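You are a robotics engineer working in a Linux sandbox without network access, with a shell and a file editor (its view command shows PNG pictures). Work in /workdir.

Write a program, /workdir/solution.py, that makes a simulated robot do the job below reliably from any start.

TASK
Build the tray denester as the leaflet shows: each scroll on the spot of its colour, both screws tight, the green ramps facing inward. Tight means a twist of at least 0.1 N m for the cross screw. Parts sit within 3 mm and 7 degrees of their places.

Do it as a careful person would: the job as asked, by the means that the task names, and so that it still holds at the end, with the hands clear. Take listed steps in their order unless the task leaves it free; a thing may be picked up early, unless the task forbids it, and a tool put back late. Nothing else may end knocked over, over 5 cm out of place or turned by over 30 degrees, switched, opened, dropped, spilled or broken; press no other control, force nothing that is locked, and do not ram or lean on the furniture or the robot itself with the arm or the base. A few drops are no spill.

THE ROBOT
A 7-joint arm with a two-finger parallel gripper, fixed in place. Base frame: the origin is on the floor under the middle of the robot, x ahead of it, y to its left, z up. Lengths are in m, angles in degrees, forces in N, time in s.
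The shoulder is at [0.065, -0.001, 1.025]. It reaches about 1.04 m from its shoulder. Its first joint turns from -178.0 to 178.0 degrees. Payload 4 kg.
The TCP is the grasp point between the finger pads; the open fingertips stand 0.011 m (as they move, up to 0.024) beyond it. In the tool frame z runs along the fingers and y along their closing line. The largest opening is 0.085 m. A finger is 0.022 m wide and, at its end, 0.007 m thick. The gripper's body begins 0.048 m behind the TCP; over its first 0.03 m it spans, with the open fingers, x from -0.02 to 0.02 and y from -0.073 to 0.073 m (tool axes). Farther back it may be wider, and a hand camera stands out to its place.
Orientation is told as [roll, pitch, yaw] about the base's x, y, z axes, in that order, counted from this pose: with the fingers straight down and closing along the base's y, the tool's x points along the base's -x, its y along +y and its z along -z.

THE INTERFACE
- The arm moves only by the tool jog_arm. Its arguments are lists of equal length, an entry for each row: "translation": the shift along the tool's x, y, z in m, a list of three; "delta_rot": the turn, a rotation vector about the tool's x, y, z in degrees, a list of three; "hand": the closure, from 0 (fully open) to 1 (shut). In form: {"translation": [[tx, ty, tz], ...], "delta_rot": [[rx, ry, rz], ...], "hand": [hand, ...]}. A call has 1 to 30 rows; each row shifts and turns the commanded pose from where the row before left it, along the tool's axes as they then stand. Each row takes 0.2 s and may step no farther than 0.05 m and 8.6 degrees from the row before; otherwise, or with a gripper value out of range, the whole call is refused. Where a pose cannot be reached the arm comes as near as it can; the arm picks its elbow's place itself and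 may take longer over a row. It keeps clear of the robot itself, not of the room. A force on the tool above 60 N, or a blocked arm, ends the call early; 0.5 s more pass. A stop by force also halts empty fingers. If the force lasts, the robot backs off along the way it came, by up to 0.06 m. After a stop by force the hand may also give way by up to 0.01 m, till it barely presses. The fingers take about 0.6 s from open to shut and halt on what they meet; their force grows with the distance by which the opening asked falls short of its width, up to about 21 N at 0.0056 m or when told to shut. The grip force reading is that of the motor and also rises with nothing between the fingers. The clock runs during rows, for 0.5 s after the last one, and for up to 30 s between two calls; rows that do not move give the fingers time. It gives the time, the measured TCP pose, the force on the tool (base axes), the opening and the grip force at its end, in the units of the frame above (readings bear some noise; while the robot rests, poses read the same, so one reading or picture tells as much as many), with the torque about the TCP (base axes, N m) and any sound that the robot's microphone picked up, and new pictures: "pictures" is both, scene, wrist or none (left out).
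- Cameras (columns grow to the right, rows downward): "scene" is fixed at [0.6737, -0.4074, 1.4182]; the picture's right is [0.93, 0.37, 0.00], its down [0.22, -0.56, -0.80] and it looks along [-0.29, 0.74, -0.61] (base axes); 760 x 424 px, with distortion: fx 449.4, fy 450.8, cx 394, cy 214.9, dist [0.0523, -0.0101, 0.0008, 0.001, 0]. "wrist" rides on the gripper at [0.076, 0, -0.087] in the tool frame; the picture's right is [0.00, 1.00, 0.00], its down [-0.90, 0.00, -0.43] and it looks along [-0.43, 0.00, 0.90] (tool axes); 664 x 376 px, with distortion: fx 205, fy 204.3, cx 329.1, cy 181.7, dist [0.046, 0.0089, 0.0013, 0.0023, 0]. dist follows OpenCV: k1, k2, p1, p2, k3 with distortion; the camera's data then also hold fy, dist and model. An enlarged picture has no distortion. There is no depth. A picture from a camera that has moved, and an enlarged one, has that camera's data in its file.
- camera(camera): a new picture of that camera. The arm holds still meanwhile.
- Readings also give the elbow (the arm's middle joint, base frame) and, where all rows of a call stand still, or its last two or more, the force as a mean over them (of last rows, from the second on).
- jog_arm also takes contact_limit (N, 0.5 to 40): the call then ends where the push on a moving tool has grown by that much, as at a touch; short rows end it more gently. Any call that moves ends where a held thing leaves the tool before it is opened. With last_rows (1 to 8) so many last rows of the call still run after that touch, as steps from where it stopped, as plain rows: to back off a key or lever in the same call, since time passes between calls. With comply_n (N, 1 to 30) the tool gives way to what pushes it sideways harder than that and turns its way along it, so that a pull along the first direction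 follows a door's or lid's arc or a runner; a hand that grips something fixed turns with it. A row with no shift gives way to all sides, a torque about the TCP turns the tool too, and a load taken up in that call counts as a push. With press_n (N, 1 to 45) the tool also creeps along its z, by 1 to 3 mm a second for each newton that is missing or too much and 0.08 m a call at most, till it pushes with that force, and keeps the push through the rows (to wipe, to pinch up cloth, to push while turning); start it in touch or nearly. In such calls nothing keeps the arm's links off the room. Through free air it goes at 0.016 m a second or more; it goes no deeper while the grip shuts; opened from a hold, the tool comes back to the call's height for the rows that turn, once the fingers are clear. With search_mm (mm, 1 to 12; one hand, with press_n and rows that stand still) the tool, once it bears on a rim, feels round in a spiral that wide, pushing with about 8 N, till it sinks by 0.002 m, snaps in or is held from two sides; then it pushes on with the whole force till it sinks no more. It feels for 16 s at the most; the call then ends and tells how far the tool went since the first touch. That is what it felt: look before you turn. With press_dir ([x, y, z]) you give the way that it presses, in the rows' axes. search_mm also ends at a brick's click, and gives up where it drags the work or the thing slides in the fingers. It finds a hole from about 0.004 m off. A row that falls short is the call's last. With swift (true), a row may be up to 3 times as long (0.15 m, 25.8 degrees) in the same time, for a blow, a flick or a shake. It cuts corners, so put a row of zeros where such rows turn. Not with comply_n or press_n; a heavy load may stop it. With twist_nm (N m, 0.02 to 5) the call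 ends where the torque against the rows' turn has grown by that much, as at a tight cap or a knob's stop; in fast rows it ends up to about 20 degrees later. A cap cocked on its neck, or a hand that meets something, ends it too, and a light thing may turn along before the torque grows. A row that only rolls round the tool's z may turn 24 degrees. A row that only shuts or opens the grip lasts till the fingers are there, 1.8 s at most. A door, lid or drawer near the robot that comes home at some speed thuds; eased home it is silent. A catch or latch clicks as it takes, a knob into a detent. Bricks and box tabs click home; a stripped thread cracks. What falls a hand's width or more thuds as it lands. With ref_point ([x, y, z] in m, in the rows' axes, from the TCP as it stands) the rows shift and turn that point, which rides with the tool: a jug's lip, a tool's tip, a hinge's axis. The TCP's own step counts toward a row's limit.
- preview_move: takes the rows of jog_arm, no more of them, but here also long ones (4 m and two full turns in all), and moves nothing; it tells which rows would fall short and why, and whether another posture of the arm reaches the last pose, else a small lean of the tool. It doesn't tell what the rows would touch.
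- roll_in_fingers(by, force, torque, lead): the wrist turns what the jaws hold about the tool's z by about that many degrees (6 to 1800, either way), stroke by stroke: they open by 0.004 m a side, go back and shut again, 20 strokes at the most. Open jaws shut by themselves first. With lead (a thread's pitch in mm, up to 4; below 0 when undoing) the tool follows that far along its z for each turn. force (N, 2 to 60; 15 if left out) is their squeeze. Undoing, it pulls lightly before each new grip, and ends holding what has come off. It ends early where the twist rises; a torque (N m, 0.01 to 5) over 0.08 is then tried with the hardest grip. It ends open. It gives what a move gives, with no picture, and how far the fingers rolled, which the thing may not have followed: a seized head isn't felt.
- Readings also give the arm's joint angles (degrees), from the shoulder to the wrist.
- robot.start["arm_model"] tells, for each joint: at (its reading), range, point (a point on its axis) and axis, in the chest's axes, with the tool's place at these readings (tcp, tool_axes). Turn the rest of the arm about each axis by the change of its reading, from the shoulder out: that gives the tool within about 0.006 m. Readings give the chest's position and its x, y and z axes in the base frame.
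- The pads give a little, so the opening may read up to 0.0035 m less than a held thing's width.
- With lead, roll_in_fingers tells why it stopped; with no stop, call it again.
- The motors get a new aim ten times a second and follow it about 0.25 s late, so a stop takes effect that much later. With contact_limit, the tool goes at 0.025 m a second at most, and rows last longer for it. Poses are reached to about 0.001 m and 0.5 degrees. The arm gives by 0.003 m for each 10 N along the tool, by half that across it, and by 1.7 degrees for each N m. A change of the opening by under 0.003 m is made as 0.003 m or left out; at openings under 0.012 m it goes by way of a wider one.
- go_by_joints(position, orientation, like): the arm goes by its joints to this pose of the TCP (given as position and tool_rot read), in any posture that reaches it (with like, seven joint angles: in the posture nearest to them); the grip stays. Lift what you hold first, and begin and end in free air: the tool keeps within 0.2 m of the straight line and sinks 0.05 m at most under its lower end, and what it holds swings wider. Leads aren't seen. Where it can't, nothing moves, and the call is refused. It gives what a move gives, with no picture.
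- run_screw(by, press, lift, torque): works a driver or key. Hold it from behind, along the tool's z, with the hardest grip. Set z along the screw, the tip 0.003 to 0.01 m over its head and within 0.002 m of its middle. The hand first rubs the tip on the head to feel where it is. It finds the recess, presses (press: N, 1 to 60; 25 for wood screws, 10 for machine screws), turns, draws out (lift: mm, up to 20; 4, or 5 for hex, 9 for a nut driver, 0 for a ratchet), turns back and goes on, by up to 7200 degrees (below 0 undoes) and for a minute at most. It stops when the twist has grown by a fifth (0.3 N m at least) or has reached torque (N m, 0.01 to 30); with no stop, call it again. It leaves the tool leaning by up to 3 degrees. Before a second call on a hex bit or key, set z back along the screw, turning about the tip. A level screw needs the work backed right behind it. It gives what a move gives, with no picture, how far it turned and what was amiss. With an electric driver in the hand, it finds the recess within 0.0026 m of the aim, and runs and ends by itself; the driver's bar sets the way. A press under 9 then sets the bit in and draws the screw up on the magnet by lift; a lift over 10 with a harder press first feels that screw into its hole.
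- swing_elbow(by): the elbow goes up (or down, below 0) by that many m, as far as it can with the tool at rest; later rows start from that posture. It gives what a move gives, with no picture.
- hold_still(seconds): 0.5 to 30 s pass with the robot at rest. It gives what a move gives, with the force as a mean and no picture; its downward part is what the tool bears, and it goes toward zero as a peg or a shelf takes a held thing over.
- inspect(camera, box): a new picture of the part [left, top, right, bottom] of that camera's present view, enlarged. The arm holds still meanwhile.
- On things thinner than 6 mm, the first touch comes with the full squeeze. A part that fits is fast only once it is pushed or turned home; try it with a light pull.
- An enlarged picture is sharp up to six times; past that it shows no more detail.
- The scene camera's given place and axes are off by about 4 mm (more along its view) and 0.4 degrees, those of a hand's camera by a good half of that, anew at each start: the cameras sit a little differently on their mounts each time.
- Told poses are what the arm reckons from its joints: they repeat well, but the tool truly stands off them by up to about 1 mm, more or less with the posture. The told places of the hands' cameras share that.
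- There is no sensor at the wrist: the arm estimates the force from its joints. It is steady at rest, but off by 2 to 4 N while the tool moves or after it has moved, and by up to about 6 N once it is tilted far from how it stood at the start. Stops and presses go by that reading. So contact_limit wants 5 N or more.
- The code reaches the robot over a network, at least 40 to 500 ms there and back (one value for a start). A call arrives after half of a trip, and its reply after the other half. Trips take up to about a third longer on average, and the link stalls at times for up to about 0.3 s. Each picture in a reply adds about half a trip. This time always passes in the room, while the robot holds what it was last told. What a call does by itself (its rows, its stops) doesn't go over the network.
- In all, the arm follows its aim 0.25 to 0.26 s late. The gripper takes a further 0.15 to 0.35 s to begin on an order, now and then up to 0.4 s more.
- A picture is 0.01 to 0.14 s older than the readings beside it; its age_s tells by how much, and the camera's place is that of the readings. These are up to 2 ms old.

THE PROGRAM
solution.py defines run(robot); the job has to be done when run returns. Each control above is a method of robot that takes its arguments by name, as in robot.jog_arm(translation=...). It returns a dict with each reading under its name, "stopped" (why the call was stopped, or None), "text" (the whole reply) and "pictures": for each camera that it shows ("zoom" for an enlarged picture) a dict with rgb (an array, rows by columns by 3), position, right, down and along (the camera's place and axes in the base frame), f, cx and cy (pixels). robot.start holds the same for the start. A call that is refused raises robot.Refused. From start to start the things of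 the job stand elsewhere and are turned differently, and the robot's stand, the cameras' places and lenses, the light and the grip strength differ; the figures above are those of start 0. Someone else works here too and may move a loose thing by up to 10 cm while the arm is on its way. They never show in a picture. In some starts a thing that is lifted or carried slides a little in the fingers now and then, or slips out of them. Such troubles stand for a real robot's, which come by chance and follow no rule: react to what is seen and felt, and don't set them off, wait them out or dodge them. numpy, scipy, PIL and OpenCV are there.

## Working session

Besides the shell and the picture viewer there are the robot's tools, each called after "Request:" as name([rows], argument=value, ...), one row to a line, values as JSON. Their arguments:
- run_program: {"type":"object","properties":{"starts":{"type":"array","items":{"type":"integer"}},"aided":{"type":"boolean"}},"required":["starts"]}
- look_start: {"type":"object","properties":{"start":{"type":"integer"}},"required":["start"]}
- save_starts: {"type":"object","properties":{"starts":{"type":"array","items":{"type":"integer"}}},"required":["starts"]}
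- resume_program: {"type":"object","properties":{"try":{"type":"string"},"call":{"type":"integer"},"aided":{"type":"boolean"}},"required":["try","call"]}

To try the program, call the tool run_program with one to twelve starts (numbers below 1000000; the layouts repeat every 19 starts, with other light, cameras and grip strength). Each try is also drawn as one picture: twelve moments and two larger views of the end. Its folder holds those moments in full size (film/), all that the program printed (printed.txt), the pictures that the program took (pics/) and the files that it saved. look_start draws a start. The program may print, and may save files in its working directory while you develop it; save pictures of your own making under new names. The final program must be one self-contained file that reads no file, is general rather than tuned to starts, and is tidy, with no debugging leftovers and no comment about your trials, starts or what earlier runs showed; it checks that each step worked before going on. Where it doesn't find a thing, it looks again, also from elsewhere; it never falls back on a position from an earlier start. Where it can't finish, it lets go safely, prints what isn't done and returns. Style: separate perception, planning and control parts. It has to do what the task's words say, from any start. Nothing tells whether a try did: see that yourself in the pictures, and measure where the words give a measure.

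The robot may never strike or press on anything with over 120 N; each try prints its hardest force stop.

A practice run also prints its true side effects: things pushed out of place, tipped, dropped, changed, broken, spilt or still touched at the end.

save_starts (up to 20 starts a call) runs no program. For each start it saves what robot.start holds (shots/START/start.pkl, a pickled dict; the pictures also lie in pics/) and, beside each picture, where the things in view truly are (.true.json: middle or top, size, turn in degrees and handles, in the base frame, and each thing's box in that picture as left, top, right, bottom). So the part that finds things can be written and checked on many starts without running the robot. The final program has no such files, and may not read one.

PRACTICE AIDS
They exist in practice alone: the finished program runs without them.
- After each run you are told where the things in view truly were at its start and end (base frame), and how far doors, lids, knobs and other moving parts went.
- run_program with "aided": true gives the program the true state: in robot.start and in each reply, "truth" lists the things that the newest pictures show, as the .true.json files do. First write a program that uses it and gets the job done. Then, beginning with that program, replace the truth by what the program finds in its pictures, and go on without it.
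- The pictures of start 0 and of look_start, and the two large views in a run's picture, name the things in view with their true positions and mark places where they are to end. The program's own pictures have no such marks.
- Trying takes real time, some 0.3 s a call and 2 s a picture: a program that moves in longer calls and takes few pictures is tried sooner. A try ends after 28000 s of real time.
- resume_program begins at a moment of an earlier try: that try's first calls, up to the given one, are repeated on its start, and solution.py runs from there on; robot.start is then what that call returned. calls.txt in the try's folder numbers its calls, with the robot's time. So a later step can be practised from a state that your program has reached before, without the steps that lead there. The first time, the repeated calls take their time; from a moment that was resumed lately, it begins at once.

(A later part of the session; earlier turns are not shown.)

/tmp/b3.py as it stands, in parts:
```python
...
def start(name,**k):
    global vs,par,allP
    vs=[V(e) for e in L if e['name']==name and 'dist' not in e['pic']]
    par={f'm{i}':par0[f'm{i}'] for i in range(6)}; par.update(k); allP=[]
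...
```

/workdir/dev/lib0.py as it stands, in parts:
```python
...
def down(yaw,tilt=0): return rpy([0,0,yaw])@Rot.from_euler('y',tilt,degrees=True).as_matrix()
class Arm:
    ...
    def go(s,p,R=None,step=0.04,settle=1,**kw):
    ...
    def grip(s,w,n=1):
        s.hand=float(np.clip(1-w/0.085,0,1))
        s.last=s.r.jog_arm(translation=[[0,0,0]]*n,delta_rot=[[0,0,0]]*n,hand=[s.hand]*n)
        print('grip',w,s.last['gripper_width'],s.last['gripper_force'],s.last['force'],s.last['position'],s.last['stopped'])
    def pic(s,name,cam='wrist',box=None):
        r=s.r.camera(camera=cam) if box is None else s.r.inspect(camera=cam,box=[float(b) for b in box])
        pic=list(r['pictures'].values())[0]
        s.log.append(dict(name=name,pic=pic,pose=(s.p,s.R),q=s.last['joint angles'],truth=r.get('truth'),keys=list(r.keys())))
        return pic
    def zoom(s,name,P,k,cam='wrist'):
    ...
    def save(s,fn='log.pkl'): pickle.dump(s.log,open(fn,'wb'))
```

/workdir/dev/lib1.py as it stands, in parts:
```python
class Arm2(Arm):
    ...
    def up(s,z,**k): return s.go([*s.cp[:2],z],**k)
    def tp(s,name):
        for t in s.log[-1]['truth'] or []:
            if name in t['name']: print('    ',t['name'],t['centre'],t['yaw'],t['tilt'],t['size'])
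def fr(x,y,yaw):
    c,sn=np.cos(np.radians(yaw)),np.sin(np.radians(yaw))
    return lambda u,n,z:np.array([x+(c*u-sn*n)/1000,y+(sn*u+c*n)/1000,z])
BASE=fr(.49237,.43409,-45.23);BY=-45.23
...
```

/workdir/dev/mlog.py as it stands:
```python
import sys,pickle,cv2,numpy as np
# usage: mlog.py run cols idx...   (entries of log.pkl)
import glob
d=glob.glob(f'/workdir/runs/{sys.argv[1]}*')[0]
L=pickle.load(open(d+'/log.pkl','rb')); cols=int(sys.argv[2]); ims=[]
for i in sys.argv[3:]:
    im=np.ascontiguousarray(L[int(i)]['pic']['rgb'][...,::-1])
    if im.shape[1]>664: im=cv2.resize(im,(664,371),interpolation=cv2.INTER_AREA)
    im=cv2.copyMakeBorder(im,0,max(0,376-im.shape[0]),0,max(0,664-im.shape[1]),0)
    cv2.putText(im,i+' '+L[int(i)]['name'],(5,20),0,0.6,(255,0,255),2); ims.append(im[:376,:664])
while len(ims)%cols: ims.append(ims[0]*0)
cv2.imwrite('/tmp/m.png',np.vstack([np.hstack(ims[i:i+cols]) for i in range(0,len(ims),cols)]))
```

View /tmp/m.png

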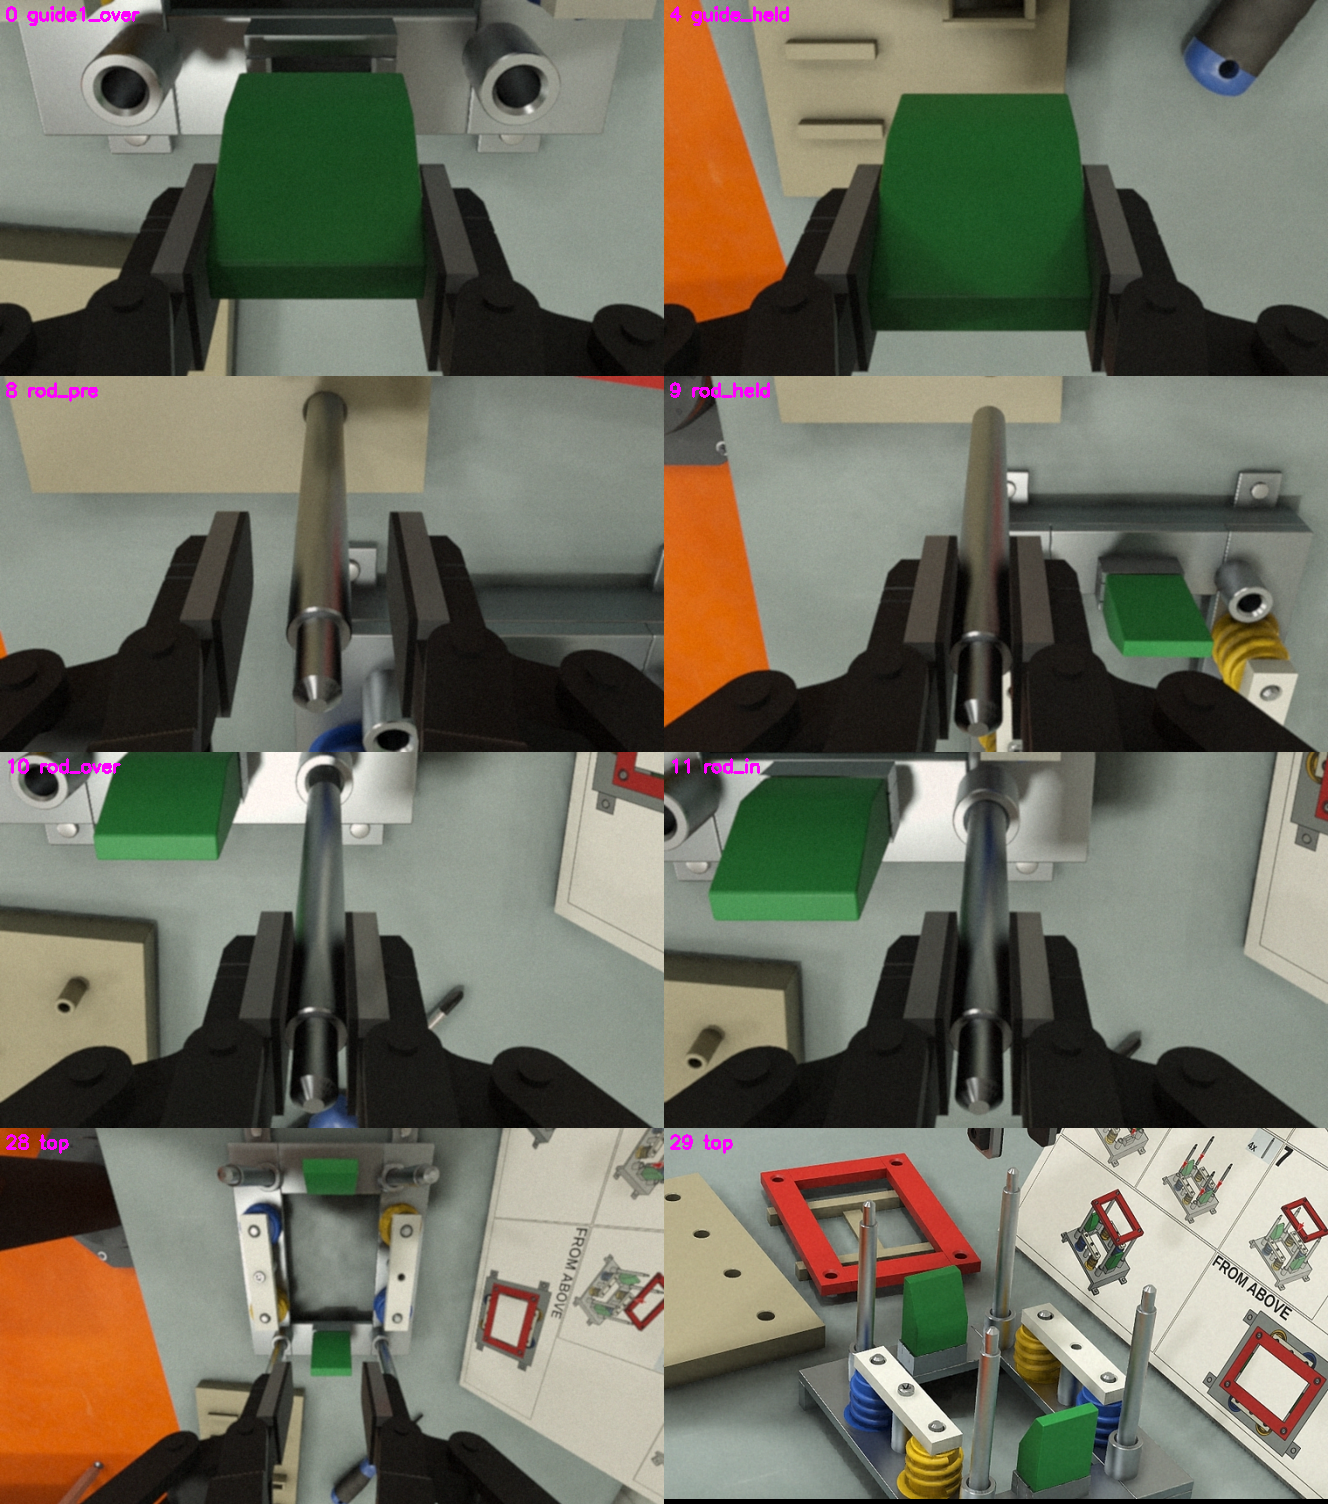

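```bash
cd /workdir; tail -n 1 runs/017_start0/calls.txt; cat dev/lib0.py dev/lib1.py > solution.py; cat >> solution.py <<'EOF'
def run(robot):
    a=Arm2(robot); a.hand=1-.03/.085
    F=fr(.32,.682,-53)
    P=F(0,-54,.770)
    a.go([P[0],P[1],.97],down(-53)); a.grip(.045); a.pic('f'); a.up(.85); a.pic('f'); a.up(.79); a.go(P,step=.005,contact_limit=8); a.pic('pre'); a.grip(0); a.tp('frame'); a.up(.79,step=.005); a.up(.96); a.pic('held'); a.zoom('held',a.p,5,'scene'); a.tp('frame')
    P=BASE(0,-54,.770+.144)
    a.go([P[0],P[1],.96],down(BY)); a.go(P+[0,0,.025]); a.pic('over'); a.zoom('over',a.p+[0,0,0],5,'scene'); a.tp('frame')
    a.go(P-[0,0,.004],step=.002,contact_limit=10); a.pic('in'); a.zoom('in',a.p+[0,0,0],5,'scene'); a.tp('frame')
    a.grip(.045); a.up(.95,step=.01); a.up(1.02); a.pic('done');a.zoom('done',BASE(0,0,.86),4,'scene'); a.tp('frame')
    a.save()
EOF
```

```text
387 862.7 s inspect
```

Request:
resume_program(try="017_start0", call=387, aided=true)

```text
start 0: the program ran to its end; ended at 896 s after 25 calls; force stops 0; side effects: none; picture: runs/018_start0/film.png
truly, at the start (base frame, m): blue scroll middle [0.107, 0.606, 0.784], turned -45.0 degrees; blue scroll middle [0.248, 0.467, 0.784], turned -45.0 degrees; yellow scroll middle [0.154, 0.56, 0.784], turned -45.0 degrees; yellow scroll middle [0.201, 0.513, 0.784], turned -45.0 degrees; guide rod middle [0.156, 0.656, 0.813], turned -45.0 degrees; guide rod middle [0.203, 0.61, 0.813], turned -45.0 degrees; guide rod middle [0.25, 0.563, 0.813], turned -45.0 degrees; guide rod middle [0.297, 0.517, 0.813], turned -45.0 degrees; bearing bar middle [0.547, 0.17, 0.772], turned -51.0 degrees; end guide middle [0.66, 0.141, 0.795], turned -51.0 degrees;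 bearing bar middle [0.634, 0.063, 0.772], turned -51.0 degrees; end guide middle [0.704, 0.087, 0.795], turned -51.0 degrees; top frame middle [0.32, 0.682, 0.757], turned -53.0 degrees; cross screw middle [0.581, 0.238, 0.771], turned -51.0 degrees; cross screw middle [0.616, 0.196, 0.771], turned -51.0 degrees; parts board middle [0.202, 0.561, 0.75], turned -45.0 degrees
truly, at the end (base frame, m): blue scroll middle [0.418, 0.417, 0.794], turned -45.0 degrees; blue scroll middle [0.565, 0.451, 0.794], turned -45.0 degrees; yellow scroll middle [0.475, 0.361, 0.794], turned -45.0 degrees; yellow scroll middle [0.509, 0.508, 0.794], turned -45.0 degrees; guide rod middle [0.397, 0.453, 0.841], turned -45.0 degrees; guide rod middle [0.473, 0.53, 0.841], turned -45.0 degrees; guide rod middle [0.51, 0.34, 0.841], turned -45.0 degrees; guide rod middle [0.586, 0.417, 0.841], turned -45.0 degrees; bearing bar middle [0.538, 0.48, 0.81], turned -45.0 degrees; end guide middle [0.435, 0.491, 0.805], turned 135.0 degrees; bearing bar middle [0.447, 0.389, 0.81], turned -44.0 degrees; end guide middle [0.548, 0.378, 0.805], turned -45.0 degrees; top frame middle [0.491, 0.435, 0.899], turned -45.0 degrees; cross screw middle [0.446, 0.39, 0.809], turned 78.0 degrees; cross screw middle [0.616, 0.196, 0.771], turned -51.0 degrees; leaflet middle [0.642, 0.652, 0.873], turned -43.0 degrees
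go [0.2769 0.6495 0.97  ] err [0.7 1.1 0.4] rot [-0.12  0.16 -0.  ] F [0.1, 1.7, 0.3] T [-0.36, -0.23, -0.06] None [70.3, 66.2, -14.7, 8.9, 13.9, 105.3, 54.3] t 865.7
grip 0.045 0.0454 0.1 [0.1, 1.6, 0.3] [0.2776, 0.6506, 0.9703] None
go [0.2769 0.6495 0.85  ] err [1.2 0.9 0.8] rot [-0.12  0.16 -0.  ] F [0.7, 0.5, 2.0] T [-0.17, -0.05, -0.1] None [67.4, 64.5, -15.2, 35.4, 13.8, 81.3, 50.8] t 869.2
go [0.2769 0.6495 0.79  ] err [1.1 1.4 0.4] rot [-0.12  0.16 -0.1 ] F [1.0, 2.6, 1.6] T [-0.38, -0.19, -0.04] None [67.1, 67.6, -14.9, 39.8, 14.2, 73.9, 50.0] t 871.0
go [0.2769 0.6495 0.77  ] err [0.5 0.8 0.9] rot [-0.12  0.16 -0.  ] F [0.5, 1.0, 1.6] T [-0.38, -0.19, -0.02] None [67.0, 68.8, -14.8, 40.9, 14.4, 71.7, 49.9] t 872.9
grip 0 0.0241 20.7 [0.4, 1.3, 3.4] [0.2774, 0.6504, 0.7713] None
     top frame [0.32, 0.682, 0.757] -53.0 0 [0.188, 0.132, 0.01]
go [0.2769 0.6495 0.79  ] err [0.7 0.9 1.2] rot [-0.18  0.24  0.  ] F [0.5, 2.1, -0.9] T [-0.42, -0.08, -0.36] None [67.0, 67.6, -15.0, 39.8, 14.2, 74.0, 50.1] t 876.8
go [0.2769 0.6495 0.96  ] err [1.2 0.5 0.8] rot [0.1 0.2 0. ] F [1.3, 2.2, -0.2] T [-0.47, -0.03, -0.13] None [69.4, 63.9, -14.9, 16.0, 13.4, 100.5, 53.4] t 878.7
     top frame [0.321, 0.682, 0.947] -53.0 0 [0.188, 0.132, 0.01]
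go [0.454  0.3961 0.96  ] err [-0.2 -0.2  0.7] rot [-0.07  0.21 -0.47] F [1.4, 2.4, -0.7] T [-0.45, 0.15, -0.07] None [35.8, 39.2, -17.9, 67.8, 11.5, 74.9, 81.3] t 882.3
go [0.454  0.3961 0.939 ] err [-0.3  0.3  0.5] rot [ 0.35 -0.07  0.03] F [1.4, 2.0, -0.8] T [-0.37, 0.22, -0.15] None [35.5, 39.8, -18.0, 70.8, 12.0, 70.9, 81.3] t 883.4
     top frame [0.493, 0.434, 0.926] -45.0 0 [0.188, 0.132, 0.01]
go [0.454  0.3961 0.91  ] err [-0.   0.6  3. ] rot [ 0.28 -0.14  0.03] F [0.2, 0.7, 2.5] T [-0.22, 0.02, -0.09] None [35.6, 41.3, -17.8, 73.3, 12.6, 67.0, 80.7] t 888.4
     top frame [0.492, 0.434, 0.899] -45.0 0 [0.188, 0.132, 0.01]
grip 0.045 0.0454 0.2 [0.2, -0.7, 1.1] [0.4538, 0.3965, 0.9109] None
go [0.454  0.3961 0.95  ] err [0.3 0.2 1.1] rot [0.14 0.28 0.03] F [1.7, 0.6, 0.0] T [-0.27, 0.04, -0.15] None [35.3, 39.6, -18.4, 69.0, 11.9, 73.3, 81.6] t 892.6
go [0.454  0.3961 1.02  ] err [-0.2  0.1  0.4] rot [ 0.07 -0.07  0.03] F [0.7, 1.6, 1.7] T [-0.41, -0.04, -0.12] None [35.9, 37.3, -19.0, 60.2, 11.4, 84.1, 82.4] t 894.5
     top frame [0.491, 0.435, 0.899] -45.0 0 [0.188, 0.132, 0.01]
```

```bash
cd /workdir; python dev/mlog.py 018 2 0 1 2 3 5 6 9 10
```

```text
(no output)
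```

View /tmp/m.png

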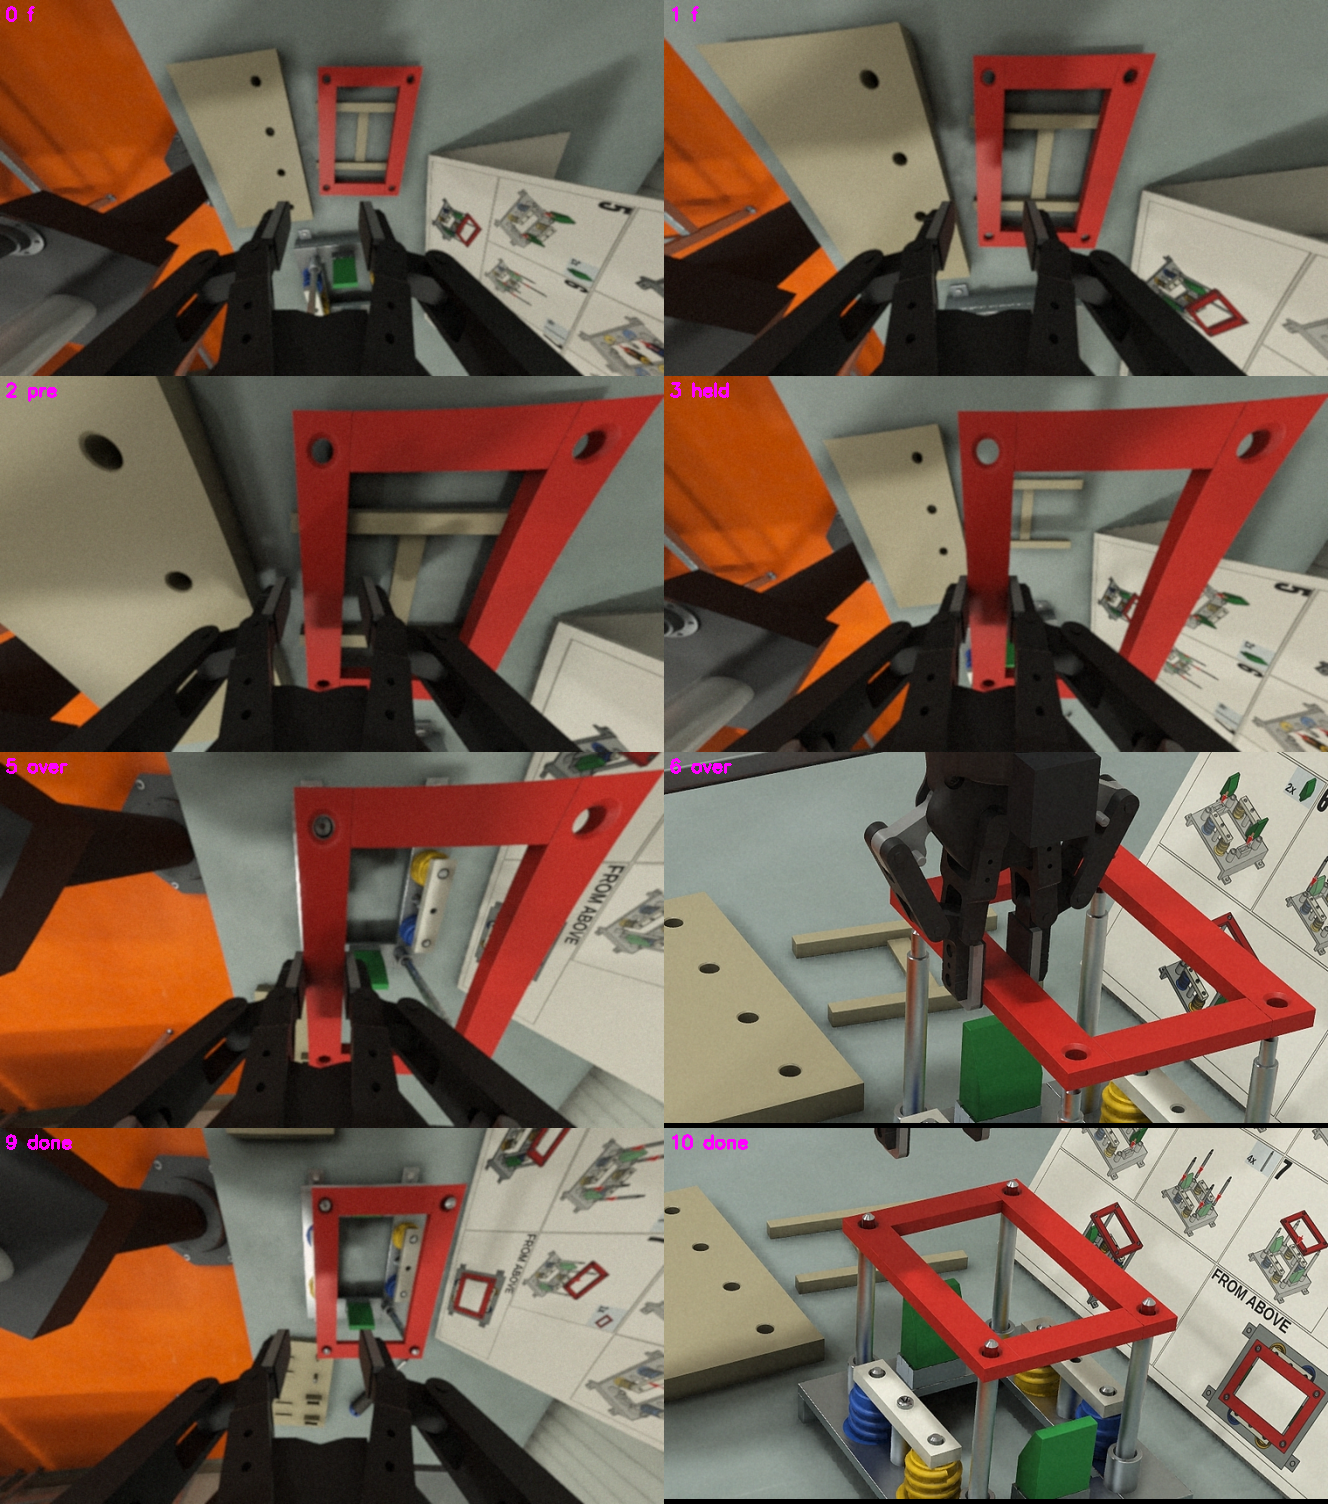

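```bash
cd /workdir; cat /tmp/c1.py; python - <<'EOF'
import pickle,json,numpy as np
from scipy.spatial.transform import Rotation as Rot
for s in range(19):
    st=pickle.load(open(f'shots/{s}/start.pkl','rb'))
    R=Rot.from_euler('xyz',st['tool_rot'],degrees=True).as_matrix()@np.diag([-1,1,-1])
    w=st['pictures']['wrist']; c=st['pictures']['scene']
    print(s,st['chest position'],st['position'],st['tool_rot'],np.round(R.T@(np.array(w['position'])-st['position'])*1000,1),np.round(R.T@w['along'],3),w['f'],w['rgb'].shape,np.round(c['position'],2),c['f'],c['rgb'].shape,st['joint angles'][-1])
print(st['arm_model'])
print({k:v for k,v in w.items() if k!='rgb'})
EOF
python dev/mlog.py 003 2 25 26 27 29 39 41 43 45
```

```text
import sys; sys.path.insert(0,'/workdir/dev')
from meas import *
import json
X,Y=np.meshgrid(np.arange(0,1.0,.002),np.arange(-.55,.95,.002))
def masks(rgb):
    h,s,v=np.moveaxis(cv2.cvtColor(rgb.astype(np.float32)/255,cv2.COLOR_RGB2HSV),-1,0)
    return dict(b=(h>205)&(h<245)&(s>.45)&(v>.12),y=(h>36)&(h<64)&(s>.55)&(v>.2),k=(v<.22)&(s<.45))
def top(v,m,z):
    uv=v.proj(np.c_[X.ravel(),Y.ravel(),np.full(X.size,z)]).astype(np.float32).reshape(*X.shape,2)
    return cv2.remap(m.astype(np.float32),uv[...,0],uv[...,1],cv2.INTER_LINEAR)
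def samp(im,x,y): return cv2.remap(im,((X+x-0)/.002).astype(np.float32),((Y+y+.55)/.002).astype(np.float32),cv2.INTER_LINEAR)
for s in range(19):
    d=pickle.load(open(f'/workdir/shots/{s}/start.pkl','rb')); v=V({'pic':d['pictures']['scene']}); m=masks(v.rgb)
    b,y=[cv2.GaussianBlur(top(v,m[k],.77),(0,0),5) for k in 'by']
    best=(0,)
    for yaw in range(-110,0,2):
        c,sn=np.cos(np.radians(yaw)),np.sin(np.radians(yaw))
        sc=sum(np.sqrt(samp(b if i==j else y,c*i*.04-sn*j*.067,sn*i*.04+c*j*.067)) for i in(-1,1) for j in(-1,1))
        k=sc.argmax()
        if sc.flat[k]>best[0]: best=(sc.flat[k],X.flat[k],Y.flat[k],yaw)
    _,bx,by,yaw=best; c,sn=np.cos(np.radians(yaw)),np.sin(np.radians(yaw))
    W=lambda u,n:np.array([bx+c*u-sn*n,by+sn*u+c*n]); rad=lambda p:np.hypot(p[0]-.06,p[1])
    b=cv2.GaussianBlur(top(v,m['b'],.757),(0,0),4); k_=cv2.GaussianBlur(top(v,m['k'],.757),(0,0),4); bd=(0,)
    for a in range(0,360,3):
        c2,s2=np.cos(np.radians(a)),np.sin(np.radians(a))
        sc=sum(np.sqrt(samp(im,c2*t,s2*t)) for im,t in((b,-.042),(k_,-.015),(k_,.01),(b,.04)))*(((X-bx)*c+(Y-by)*sn)>.12)*(np.hypot(X-bx,Y-by)<.5)
        k=sc.argmax()
        if sc.flat[k]>bd[0]: bd=(sc.flat[k],X.flat[k],Y.flat[k],a)
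    T=json.load(open(f'/workdir/shots/{s}/pics/000_scene.true.json'))['things']
    loc=lambda p:np.round([((p[0]-bx)*c+(p[1]-by)*sn)*1000,(-(p[0]-bx)*sn+(p[1]-by)*c)*1000]).astype(int).tolist()
    F=[t for t in T if t['name']=='top frame'][0]; G=[t['centre'] for t in T if t['name']=='end guide']; Rd=[t['centre'] for t in T if t['name']=='guide rod']
    print(s,f'base {bx:.3f} {by:.3f} {yaw} sc {best[0]:.1f} | r screw {rad(W(0,.064)):.3f} bush {max(rad(W(.08,.054)),rad(W(-.08,.054))):.3f} near {rad(W(0,-.064)):.3f} | frame {loc(F["centre"])} {F["yaw"]-yaw:.0f} r {rad(F["centre"]):.3f} | handle {loc(bd[1:3])} {bd[3]%180-180-yaw} r {rad(bd[1:3]):.3f} sc {bd[0]:.1f} | guides',[loc(g) for g in G],f'{max([rad(g) for g in G] or [0]):.3f} rods {max([rad(g) for g in Rd]or[0]):.3f}')
0 [-0.0001, -0.0001, 1.0248] [0.1004, 0.449, 1.0108] [0.0, 0.0, 0.0] [ 75.   -1.4 -85.4] [-0.43  -0.001  0.903] 205.0 (376, 664, 3) [ 0.67 -0.41  1.42] 449.4 (424, 760, 3) 94.0
1 [0.0001, 0.0001, 1.0247] [0.5206, 0.0765, 1.0262] [0.0, 0.0, -0.2] [ 74.6  -0.2 -86. ] [-0.429  0.002  0.903] 205.0 (376, 664, 3) [0.19 0.53 1.74] 382.5 (424, 760, 3) 141.7
2 [-0.0002, -0.0, 1.0248] [-0.0871, 0.3657, 1.0931] [0.0, 0.1, 0.1] [ 75.1   1.2 -85.7] [-0.431  0.001  0.902] 205.0 (376, 664, 3) [ 0.38 -0.35  1.66] 502.2 (424, 760, 3) 56.0
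3 [0.0, -0.0002, 1.025] [0.4166, 0.1939, 1.1008] [0.0, -0.1, 0.0] [ 75.2   0.7 -86.1] [-0.432 -0.001  0.902] 205.0 (376, 664, 3) [ 0.4  -0.61  1.9 ] 568.8 (424, 760, 3) 144.0
4 [-0.0002, 0.0, 1.0247] [-0.0968, 0.4492, 1.0262] [0.0, 0.0, 0.0] [ 76.2   0.9 -86. ] [-0.43  -0.001  0.903] 205.0 (376, 664, 3) [ 0.54 -0.4   1.53] 434.6 (424, 760, 3) 61.4
5 [-0.0001, -0.0, 1.025] [0.0036, 0.3765, 1.0893] [0.1, 0.0, -0.1] [ 75.4  -1.4 -85.6] [-0.43  -0.001  0.903] 205.0 (376, 664, 3) [ 0.57 -0.62  1.41] 488.3 (424, 760, 3) 81.6
6 [-0.0, -0.0002, 1.0248] [-0.0396, 0.3743, 1.0594] [0.1, 0.0, 0.1] [ 75.5   0.9 -85.8] [-0.43  -0.     0.903] 205.0 (376, 664, 3) [ 0.49 -0.42  1.48] 492.5 (424, 760, 3) 68.5
7 [-0.0002, 0.0, 1.025] [0.0699, 0.3697, 1.0814] [0.0, 0.0, 0.0] [ 76.7   0.4 -85.6] [-0.429 -0.     0.903] 205.0 (376, 664, 3) [ 1.06 -0.56  1.69] 563.1 (424, 760, 3) 91.7
8 [-0.0001, 0.0, 1.0248] [0.4679, 0.0185, 1.0229] [0.1, 0.0, -0.2] [ 75.2   0.4 -86.1] [-0.429 -0.     0.903] 205.0 (376, 664, 3) [-0.09  0.77  1.55] 409.7 (424, 760, 3) 136.3
9 [0.0001, -0.0002, 1.0249] [0.1332, 0.4401, 1.0427] [0.0, 0.0, 0.2] [ 75.6   1.4 -85.9] [-0.431  0.001  0.903] 205.0 (376, 664, 3) [ 0.46 -0.57  1.44] 522.6 (424, 760, 3) 99.2
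10 [0.0002, -0.0002, 1.0246] [0.3575, 0.2741, 1.0833] [0.0, 0.0, 0.1] [ 76.4  -0.6 -86. ] [-0.431 -0.002  0.902] 205.0 (376, 664, 3) [ 0.59 -0.29  1.72] 373.1 (424, 760, 3) 135.6
11 [-0.0, 0.0001, 1.0248] [0.0784, 0.4532, 1.0485] [0.0, 0.0, 0.0] [ 74.8  -0.5 -85.7] [-0.43   0.001  0.903] 205.0 (376, 664, 3) [ 0.55 -0.44  1.54] 469.7 (424, 760, 3) 92.5
12 [0.0001, 0.0001, 1.025] [-0.0347, 0.3751, 1.062] [0.0, -0.1, -0.1] [ 76.1   1.1 -85.6] [-0.43   0.002  0.903] 205.0 (376, 664, 3) [ 0.51 -0.41  1.51] 458.5 (424, 760, 3) 70.3
13 [-0.0001, 0.0, 1.0247] [0.2807, 0.3641, 1.0854] [0.1, 0.0, 0.0] [ 76.8  -0.  -86.2] [-0.431  0.001  0.903] 205.0 (376, 664, 3) [-0.28  0.38  1.58] 425.3 (424, 760, 3) 121.3
14 [0.0001, 0.0, 1.0248] [0.3709, 0.2508, 1.0804] [0.0, 0.0, -0.1] [ 75.3   1.  -85.8] [-0.429 -0.001  0.903] 205.0 (376, 664, 3) [ 0.55 -0.49  1.44] 461.6 (424, 760, 3) 137.2
15 [-0.0001, -0.0002, 1.0247] [0.2789, 0.3656, 1.0057] [0.0, 0.0, -0.1] [ 76.7  -0.5 -85.5] [-0.431  0.002  0.902] 205.0 (376, 664, 3) [ 0.48 -0.4   1.54] 494.3 (424, 760, 3) 120.9
16 [-0.0001, -0.0, 1.025] [0.3826, 0.1744, 1.0331] [0.0, 0.0, 0.0] [ 74.8   0.5 -85.6] [-0.43  -0.001  0.903] 205.0 (376, 664, 3) [-0.22  0.75  1.63] 401.3 (424, 760, 3) 144.2
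17 [0.0, 0.0, 1.0248] [0.2819, 0.3751, 1.0597] [0.1, 0.0, -0.1] [ 74.8  -0.4 -85.5] [-0.429  0.     0.903] 205.0 (376, 664, 3) [ 0.6  -0.44  1.56] 459.5 (424, 760, 3) 119.7
18 [0.0002, 0.0, 1.0249] [0.031, 0.3747, 1.1037] [0.0, 0.0, 0.0] [ 74.8   0.3 -85.8] [-0.43  -0.     0.903] 205.0 (376, 664, 3) [ 0.62 -0.9   2.12] 568.8 (424, 760, 3) 85.8
{'at': [93.92, 8.56, -0.32, 86.49, 0.01, 84.97, 85.81], 'range': [[-175.0, 175.0], [-126.0, 126.0], [-175.0, 175.0], [2.0, 145.0], [-175.0, 175.0], [-117.0, 117.0], [-175.0, 175.0]], 'point': [[0.06, 0.0, -0.1284], [0.0654, 0.0004, 0.0], [0.0696, 0.032, 0.208], [0.0611, 0.0628, 0.4161], [0.0394, 0.2694, 0.3977], [0.0314, 0.3746, 0.3884], [0.0311, 0.3745, 0.221]], 'axis': [[0.0, 0.0, 1.0], [-0.9977, -0.0684, 0.0], [0.0102, -0.1484, -0.9889], [-0.9973, -0.0739, 0.0008], [0.0737, -0.9934, 0.088], [-0.9973, -0.0739, 0.0006], [0.0006, 0.0004, 1.0]], 'slides': [False, False, False, False, False, False, False], 'tcp': [0.031, 0.3745, 0.0789], 'tool_axes': [[-1.0, -0.0009, 0.0006], [-0.0009, 1.0, -0.0004], [-0.0006, -0.0004, -1.0]]}
{'position': array([-0.0438,  0.375 ,  1.1895]), 'right': array([-6.e-04,  1.e+00, -7.e-04]), 'down': array([9.029e-01, 8.000e-04, 4.298e-01]), 'along': array([ 4.298e-01, -4.000e-04, -9.029e-01]), 'f': 205.0, 'cx': 329.1, 'cy': 181.7, 'fy': 204.3, 'dist': array([0.046 , 0.0089, 0.0013, 0.0023, 0.    ]), 'model': 'radial', 'age_s': 0.028}
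```

View /tmp/m.png

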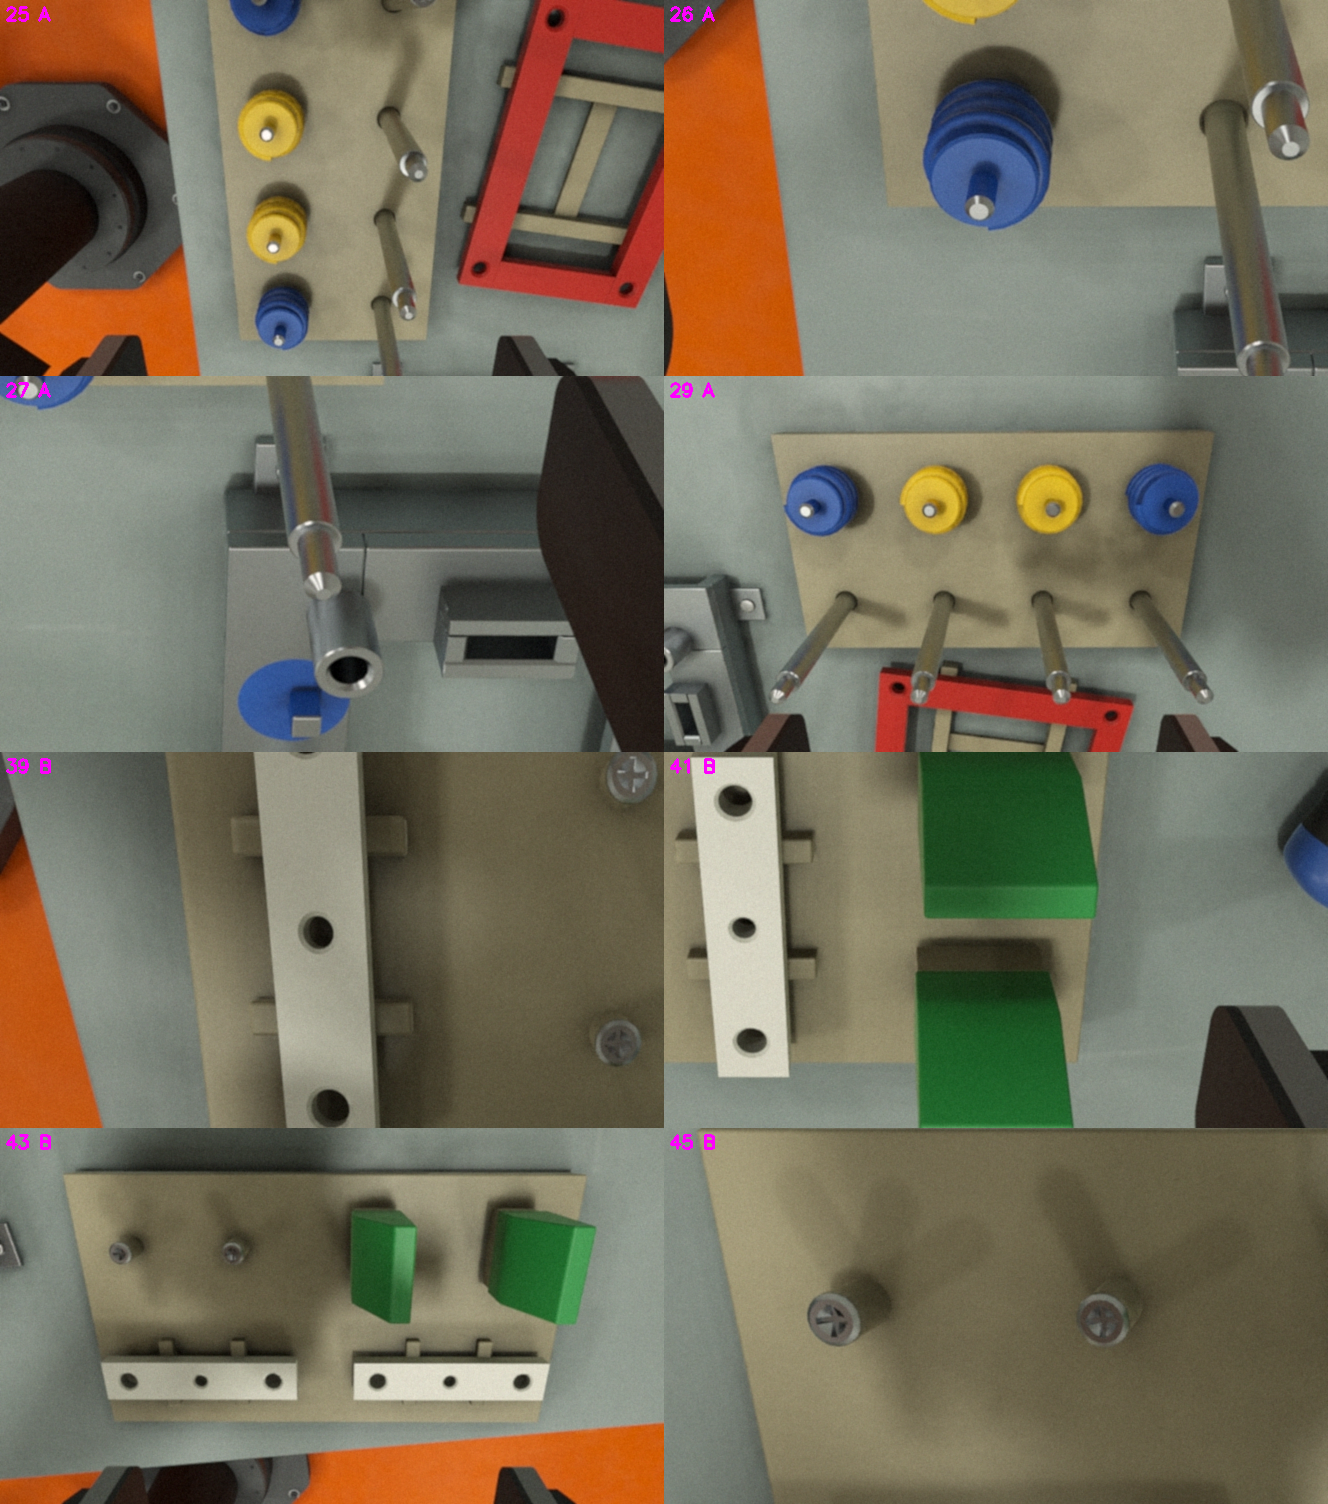

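```bash
cd /workdir; python /tmp/c1.py; tail -n 1 runs/018_start0/calls.txt; cat dev/lib0.py dev/lib1.py > solution.py; cat >> solution.py <<'EOF'
def run(robot):
    a=Arm2(robot); a.hand=1
    for Fm,Y in ((A,AY),(B,YB)):
        a.go(Fm(0,-90,1.0),down(Y)); a.up(.772); a.go(Fm(0,-60,.772),step=.003,contact_limit=10); print(a.p-Fm(0,-77,.772))
        a.go(Fm(0,-90,.772)); a.up(1.0); a.pic('x'); a.tp('board')
EOF
```

```text
0 base 0.492 0.420 -44 sc 3.4 | r screw 0.666 bush 0.664 near 0.539 | frame [-306, 69] -9 r 0.730 | handle [333, 32] -34 r 0.726 sc 2.4 | guides [[315, -84], [384, -92]] 0.650 rods 0.663
1 base 0.658 0.060 -90 sc 3.2 | r screw 0.665 bush 0.667 near 0.537 | frame [-311, 95] -15 r 0.786 | handle [210, 38] 24 r 0.653 sc 2.0 | guides [[374, -61], [444, -57]] 0.663 rods 0.709
2 base 0.462 0.400 -46 sc 3.4 | r screw 0.631 bush 0.627 near 0.503 | frame [-263, 53] -4 r 0.677 | handle [340, 72] -29 r 0.720 sc 2.8 | guides [[314, -95], [384, -93]] 0.605 rods 0.640
3 base 0.426 0.282 -46 sc 3.3 | r screw 0.526 bush 0.530 near 0.398 | frame [-327, 92] 29 r 0.616 | handle [281, 26] 7 r 0.588 sc 2.6 | guides [[317, -69], [385, -82]] 0.577 rods 0.514
4 base 0.418 0.360 -44 sc 3.4 | r screw 0.572 bush 0.568 near 0.444 | frame [-255, 74] 0 r 0.632 | handle [307, 94] -10 r 0.679 sc 2.7 | guides [[332, -79], [401, -94]] 0.581 rods 0.609
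5 base 0.482 0.286 -46 sc 3.4 | r screw 0.573 bush 0.581 near 0.447 | frame [-245, 56] 5 r 0.580 | handle [310, 54] -5 r 0.683 sc 3.1 | guides [[347, -63], [416, -70]] 0.664 rods 0.547
6 base 0.426 0.426 -46 sc 3.4 | r screw 0.625 bush 0.627 near 0.498 | frame [-329, 55] 29 r 0.723 | handle [260, 88] -11 r 0.680 sc 3.2 | guides [[304, -60], [374, -63]] 0.591 rods 0.643
7 base 0.458 0.332 -42 sc 2.8 | r screw 0.582 bush 0.587 near 0.455 | frame [-308, 104] 15 r 0.660 | handle [300, 31] -18 r 0.660 sc 3.1 | guides [[368, -84], [438, -94]] 0.662 rods 0.543
8 base 0.554 0.364 -46 sc 2.8 | r screw 0.677 bush 0.682 near 0.550 | frame [-312, 55] 11 r 0.703 | handle [375, 89] 22 r 0.833 sc 2.4 | guides [[351, -68], [421, -59]] 0.744 rods 0.585
9 base 0.452 0.320 -46 sc 3.4 | r screw 0.570 bush 0.571 near 0.442 | frame [-305, 148] -30 r 0.703 | handle [321, 113] -20 r 0.716 sc 2.9 | guides [[350, -77], [420, -73]] 0.632 rods 0.558
10 base 0.460 0.324 -44 sc 3.3 | r screw 0.578 bush 0.583 near 0.451 | frame [-316, 73] -24 r 0.636 | handle [352, 76] -22 r 0.719 sc 2.4 | guides [[371, -78], [441, -88]] 0.658 rods 0.567
11 base 0.526 0.410 -44 sc 3.4 | r screw 0.684 bush 0.685 near 0.557 | frame [-241, 190] 30 r 0.830 | handle [362, 2] 2 r 0.745 sc 2.7 | guides [[352, -76], [421, -82]] 0.714 rods 0.649
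12 base 0.418 0.442 -44 sc 3.4 | r screw 0.633 bush 0.634 near 0.505 | frame [-256, 120] -2 r 0.751 | handle [302, 53] -4 r 0.669 sc 3.0 | guides [[372, -61], [442, -57]] 0.643 rods 0.670
13 base 0.490 0.370 -44 sc 3.3 | r screw 0.631 bush 0.633 near 0.504 | frame [-261, 105] 0 r 0.702 | handle [322, 0] -7 r 0.678 sc 2.7 | guides [[331, -101], [401, -108]] 0.643 rods 0.603
14 base 0.432 0.416 -46 sc 3.3 | r screw 0.622 bush 0.622 near 0.494 | frame [-327, 74] 8 r 0.729 | handle [323, -11] 4 r 0.614 sc 2.8 | guides [[347, -83], [417, -81]] 0.606 rods 0.663
15 base 0.502 0.432 -46 sc 3.4 | r screw 0.682 bush 0.677 near 0.554 | frame [-310, 71] 3 r 0.757 | handle [303, 46] 4 r 0.729 sc 3.2 | guides [[321, -64], [392, -72]] 0.670 rods 0.689
16 base 0.454 0.460 -46 sc 3.0 | r screw 0.669 bush 0.671 near 0.542 | frame [-302, 121] 18 r 0.808 | handle [336, 40] -20 r 0.701 sc 1.7 | guides [[347, -67], [417, -71]] 0.643 rods 0.697
17 base 0.486 0.364 -44 sc 3.4 | r screw 0.624 bush 0.626 near 0.497 | frame [-273, 155] 29 r 0.746 | handle [387, -10] -4 r 0.704 sc 2.6 | guides [[353, -95], [422, -101]] 0.659 rods 0.623
18 base 0.482 0.432 -46 sc 3.3 | r screw 0.668 bush 0.665 near 0.540 | frame [-315, 100] -10 r 0.778 | handle [358, 97] 4 r 0.779 sc 3.2 | guides [[354, -48], [422, -34]] 0.699 rods 0.686
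412 895.4 s inspect
```

Request:
resume_program(try="018_start0", call=412, aided=true)

```text
start 0: the program ran to its end; ended at 924 s after 12 calls; force stops 0; side effects: none; picture: runs/019_start0/film.png
truly, at the start (base frame, m): blue scroll middle [0.107, 0.606, 0.784], turned -45.0 degrees; blue scroll middle [0.248, 0.467, 0.784], turned -45.0 degrees; yellow scroll middle [0.154, 0.56, 0.784], turned -45.0 degrees; yellow scroll middle [0.201, 0.513, 0.784], turned -45.0 degrees; guide rod middle [0.156, 0.656, 0.813], turned -45.0 degrees; guide rod middle [0.203, 0.61, 0.813], turned -45.0 degrees; guide rod middle [0.25, 0.563, 0.813], turned -45.0 degrees; guide rod middle [0.297, 0.517, 0.813], turned -45.0 degrees; bearing bar middle [0.547, 0.17, 0.772], turned -51.0 degrees; end guide middle [0.66, 0.141, 0.795], turned -51.0 degrees; bearing bar middle [0.634, 0.063, 0.772], turned -51.0 degrees; end guide middle [0.704, 0.087, 0.795], turned -51.0 degrees; top frame middle [0.32, 0.682, 0.757], turned -53.0 degrees; cross screw middle [0.581, 0.238, 0.771], turned -51.0 degrees; cross screw middle [0.616, 0.196, 0.771], turned -51.0 degrees; parts board middle [0.202, 0.561, 0.75], turned -45.0 degrees
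truly, at the end (base frame, m): blue scroll middle [0.418, 0.417, 0.794], turned -45.0 degrees; blue scroll middle [0.565, 0.451, 0.794], turned -45.0 degrees; yellow scroll middle [0.475, 0.361, 0.794], turned -45.0 degrees; yellow scroll middle [0.509, 0.508, 0.794], turned -45.0 degrees; guide rod middle [0.397, 0.453, 0.841], turned -45.0 degrees; guide rod middle [0.473, 0.53, 0.841], turned -45.0 degrees; guide rod middle [0.51, 0.34, 0.841], turned -45.0 degrees; guide rod middle [0.586, 0.417, 0.841], turned -45.0 degrees; bearing bar middle [0.538, 0.48, 0.81], turned -45.0 degrees; end guide middle [0.435, 0.491, 0.805], turned 135.0 degrees; bearing bar middle [0.447, 0.389, 0.81], turned -44.0 degrees; end guide middle [0.548, 0.378, 0.805], turned -45.0 degrees; top frame middle [0.491, 0.435, 0.899], turned -45.0 degrees; cross screw middle [0.446, 0.39, 0.809], turned 78.0 degrees; cross screw middle [0.63, 0.209, 0.771], turned -50.0 degrees; parts board middle [0.633, 0.152, 0.758], turned -50.0 degrees
go [0.1391 0.4969 1.    ] err [1.1 0.8 0.6] rot [ 0.07  0.07 -0.41] F [-0.6, 0.8, 3.3] T [-0.28, -0.39, -0.18] None [67.6, 30.5, -22.1, 76.4, 11.3, 75.2, 44.9] t 899.1
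go [0.1391 0.4969 0.772 ] err [0.5 1.  0.2] rot [-0.07  0.07 -0.41] F [0.8, 0.2, 1.3] T [-0.11, -0.04, -0.05] None [70.0, 47.2, -17.6, 93.4, 19.1, 42.5, 38.3] t 901.1
go [0.1602 0.5181 0.772 ] err [1.2 1.1 0.5] rot [ 0.    0.14 -0.41] F [-2.1, -1.1, 4.1] T [-0.28, -0.38, -0.06] None [68.3, 49.4, -18.0, 87.9, 19.0, 45.7, 40.9] t 904.2
[0.01317259 0.01310165 0.0005    ]
go [0.1391 0.4969 0.772 ] err [-0.1  0.6  0. ] rot [ 0.07  0.07 -0.41] F [0.7, 1.2, 1.5] T [-0.19, -0.08, -0.02] None [69.9, 47.1, -17.7, 93.6, 19.2, 42.3, 38.0] t 906.0
go [0.1391 0.4969 1.    ] err [0.1 0.6 1.2] rot [ 0.07  0.07 -0.41] F [0.1, 2.0, 1.6] T [-0.54, -0.14, -0.04] None [67.2, 30.5, -22.9, 76.5, 11.7, 75.3, 44.5] t 908.2
     parts board [0.219, 0.578, 0.75] -44.0 0 [0.26, 0.14, 0.02]
go [0.5474 0.0825 1.    ] err [-1.5 -0.   0.4] rot [-0.05  0.22 -0.13] F [0.1, 3.0, 1.5] T [-0.66, 0.0, -0.13] None [3.7, 27.7, -9.2, 79.0, 4.4, 73.9, 115.5] t 913.4
go [0.5474 0.0825 0.772 ] err [-1.8 -0.1  0.8] rot [-0.05  0.22 -0.43] F [0.1, 2.2, 1.4] T [-0.48, -0.13, -0.1] None [5.1, 44.8, -6.9, 96.1, 7.6, 39.8, 112.5] t 916.2
go [0.5708 0.1013 0.772 ] err [-2.  -1.   0.1] rot [ 0.02  0.14 -0.43] F [-1.2, -0.4, 2.3] T [-0.27, -0.31, -0.03] None [6.7, 47.2, -7.1, 90.3, 7.5, 43.1, 111.3] t 919.8
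[1.12737522e-02 9.60990751e-03 1.00000000e-04]
go [0.5474 0.0825 0.772 ] err [-2.5 -0.4  0.3] rot [ 0.08  0.06 -0.43] F [0.4, 1.9, 0.0] T [-0.32, -0.13, -0.16] None [5.5, 44.6, -6.1, 96.4, 6.7, 39.4, 113.3] t 920.9
go [0.5474 0.0825 1.    ] err [-1.3 -0.4 -0.4] rot [-0.05  0.22 -0.43] F [-0.2, 1.5, 0.1] T [-0.3, -0.29, -0.34] None [4.1, 27.7, -8.6, 79.1, 4.1, 73.7, 115.5] t 923.6
     parts board [0.633, 0.152, 0.758] -50.0 0 [0.26, 0.14, 0.037]
```

```bash
cd /workdir; python - <<'EOF'
import json,cv2,numpy as np
for s in range(19):
    T=json.load(open(f'shots/{s}/pics/000_scene.true.json'))['things']+json.load(open(f'shots/{s}/pics/000_wrist.true.json'))['things']
    print(s,sorted({(t['name'],tuple(t['centre']),t['yaw'],tuple(t['size'])) for t in T if t['name'] in('leaflet','cross screwdriver')}), {t['name'] for t in T}-{'blue scroll','yellow scroll','guide rod','bearing bar','end guide','top frame','cross screw','parts board','leaflet','cross screwdriver'})
ims=[cv2.resize(cv2.imread(f'shots/{s}/pics/000_scene.png'),(570,318),interpolation=cv2.INTER_AREA) for s in (1,3,6,8,9,11,13,14,16,17,18,7)]
for im,s in zip(ims,(1,3,6,8,9,11,13,14,16,17,18,7)): cv2.putText(im,str(s),(5,25),0,.9,(255,0,255),2)
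cv2.imwrite('/tmp/m.png',np.vstack([np.hstack(ims[i:i+3]) for i in range(0,12,3)]))
EOF
grep -rh leaflet runs/01[78]*/printed.txt | head -2; python - <<'EOF'
import pickle
L=pickle.load(open('/workdir/runs/017_start0/log.pkl','rb'))
print([t for t in L[-1]['truth'] if t['name']=='leaflet'],[t for t in L[-2]['truth'] if t['name']=='leaflet'])
EOF
```

```text
0 [] set()
1 [] set()
2 [] set()
3 [('leaflet', (0.63, 0.367, 0.873), -44.0, (0.42, 0.193, 0.265))] set()
4 [] set()
5 [] set()
6 [] set()
7 [] set()
8 [] set()
9 [] set()
10 [] set()
11 [] set()
12 [] set()
13 [] {'hoop rest'}
14 [('cross screwdriver', (0.61, 0.237, 0.755), 134.0, (0.204, 0.034, 0.031))] set()
15 [] set()
16 [] set()
17 [] set()
18 [] set()
[{'name': 'leaflet', 'centre': [0.642, 0.652, 0.873], 'size': [0.42, 0.193, 0.265], 'yaw': -43.0, 'tilt': 0, 'foot_top_z': [0.74, 1.005]}] [{'name': 'leaflet', 'centre': [0.642, 0.652, 0.873], 'size': [0.42, 0.193, 0.265], 'yaw': -43.0, 'tilt': 0, 'foot_top_z': [0.74, 1.005]}]
```

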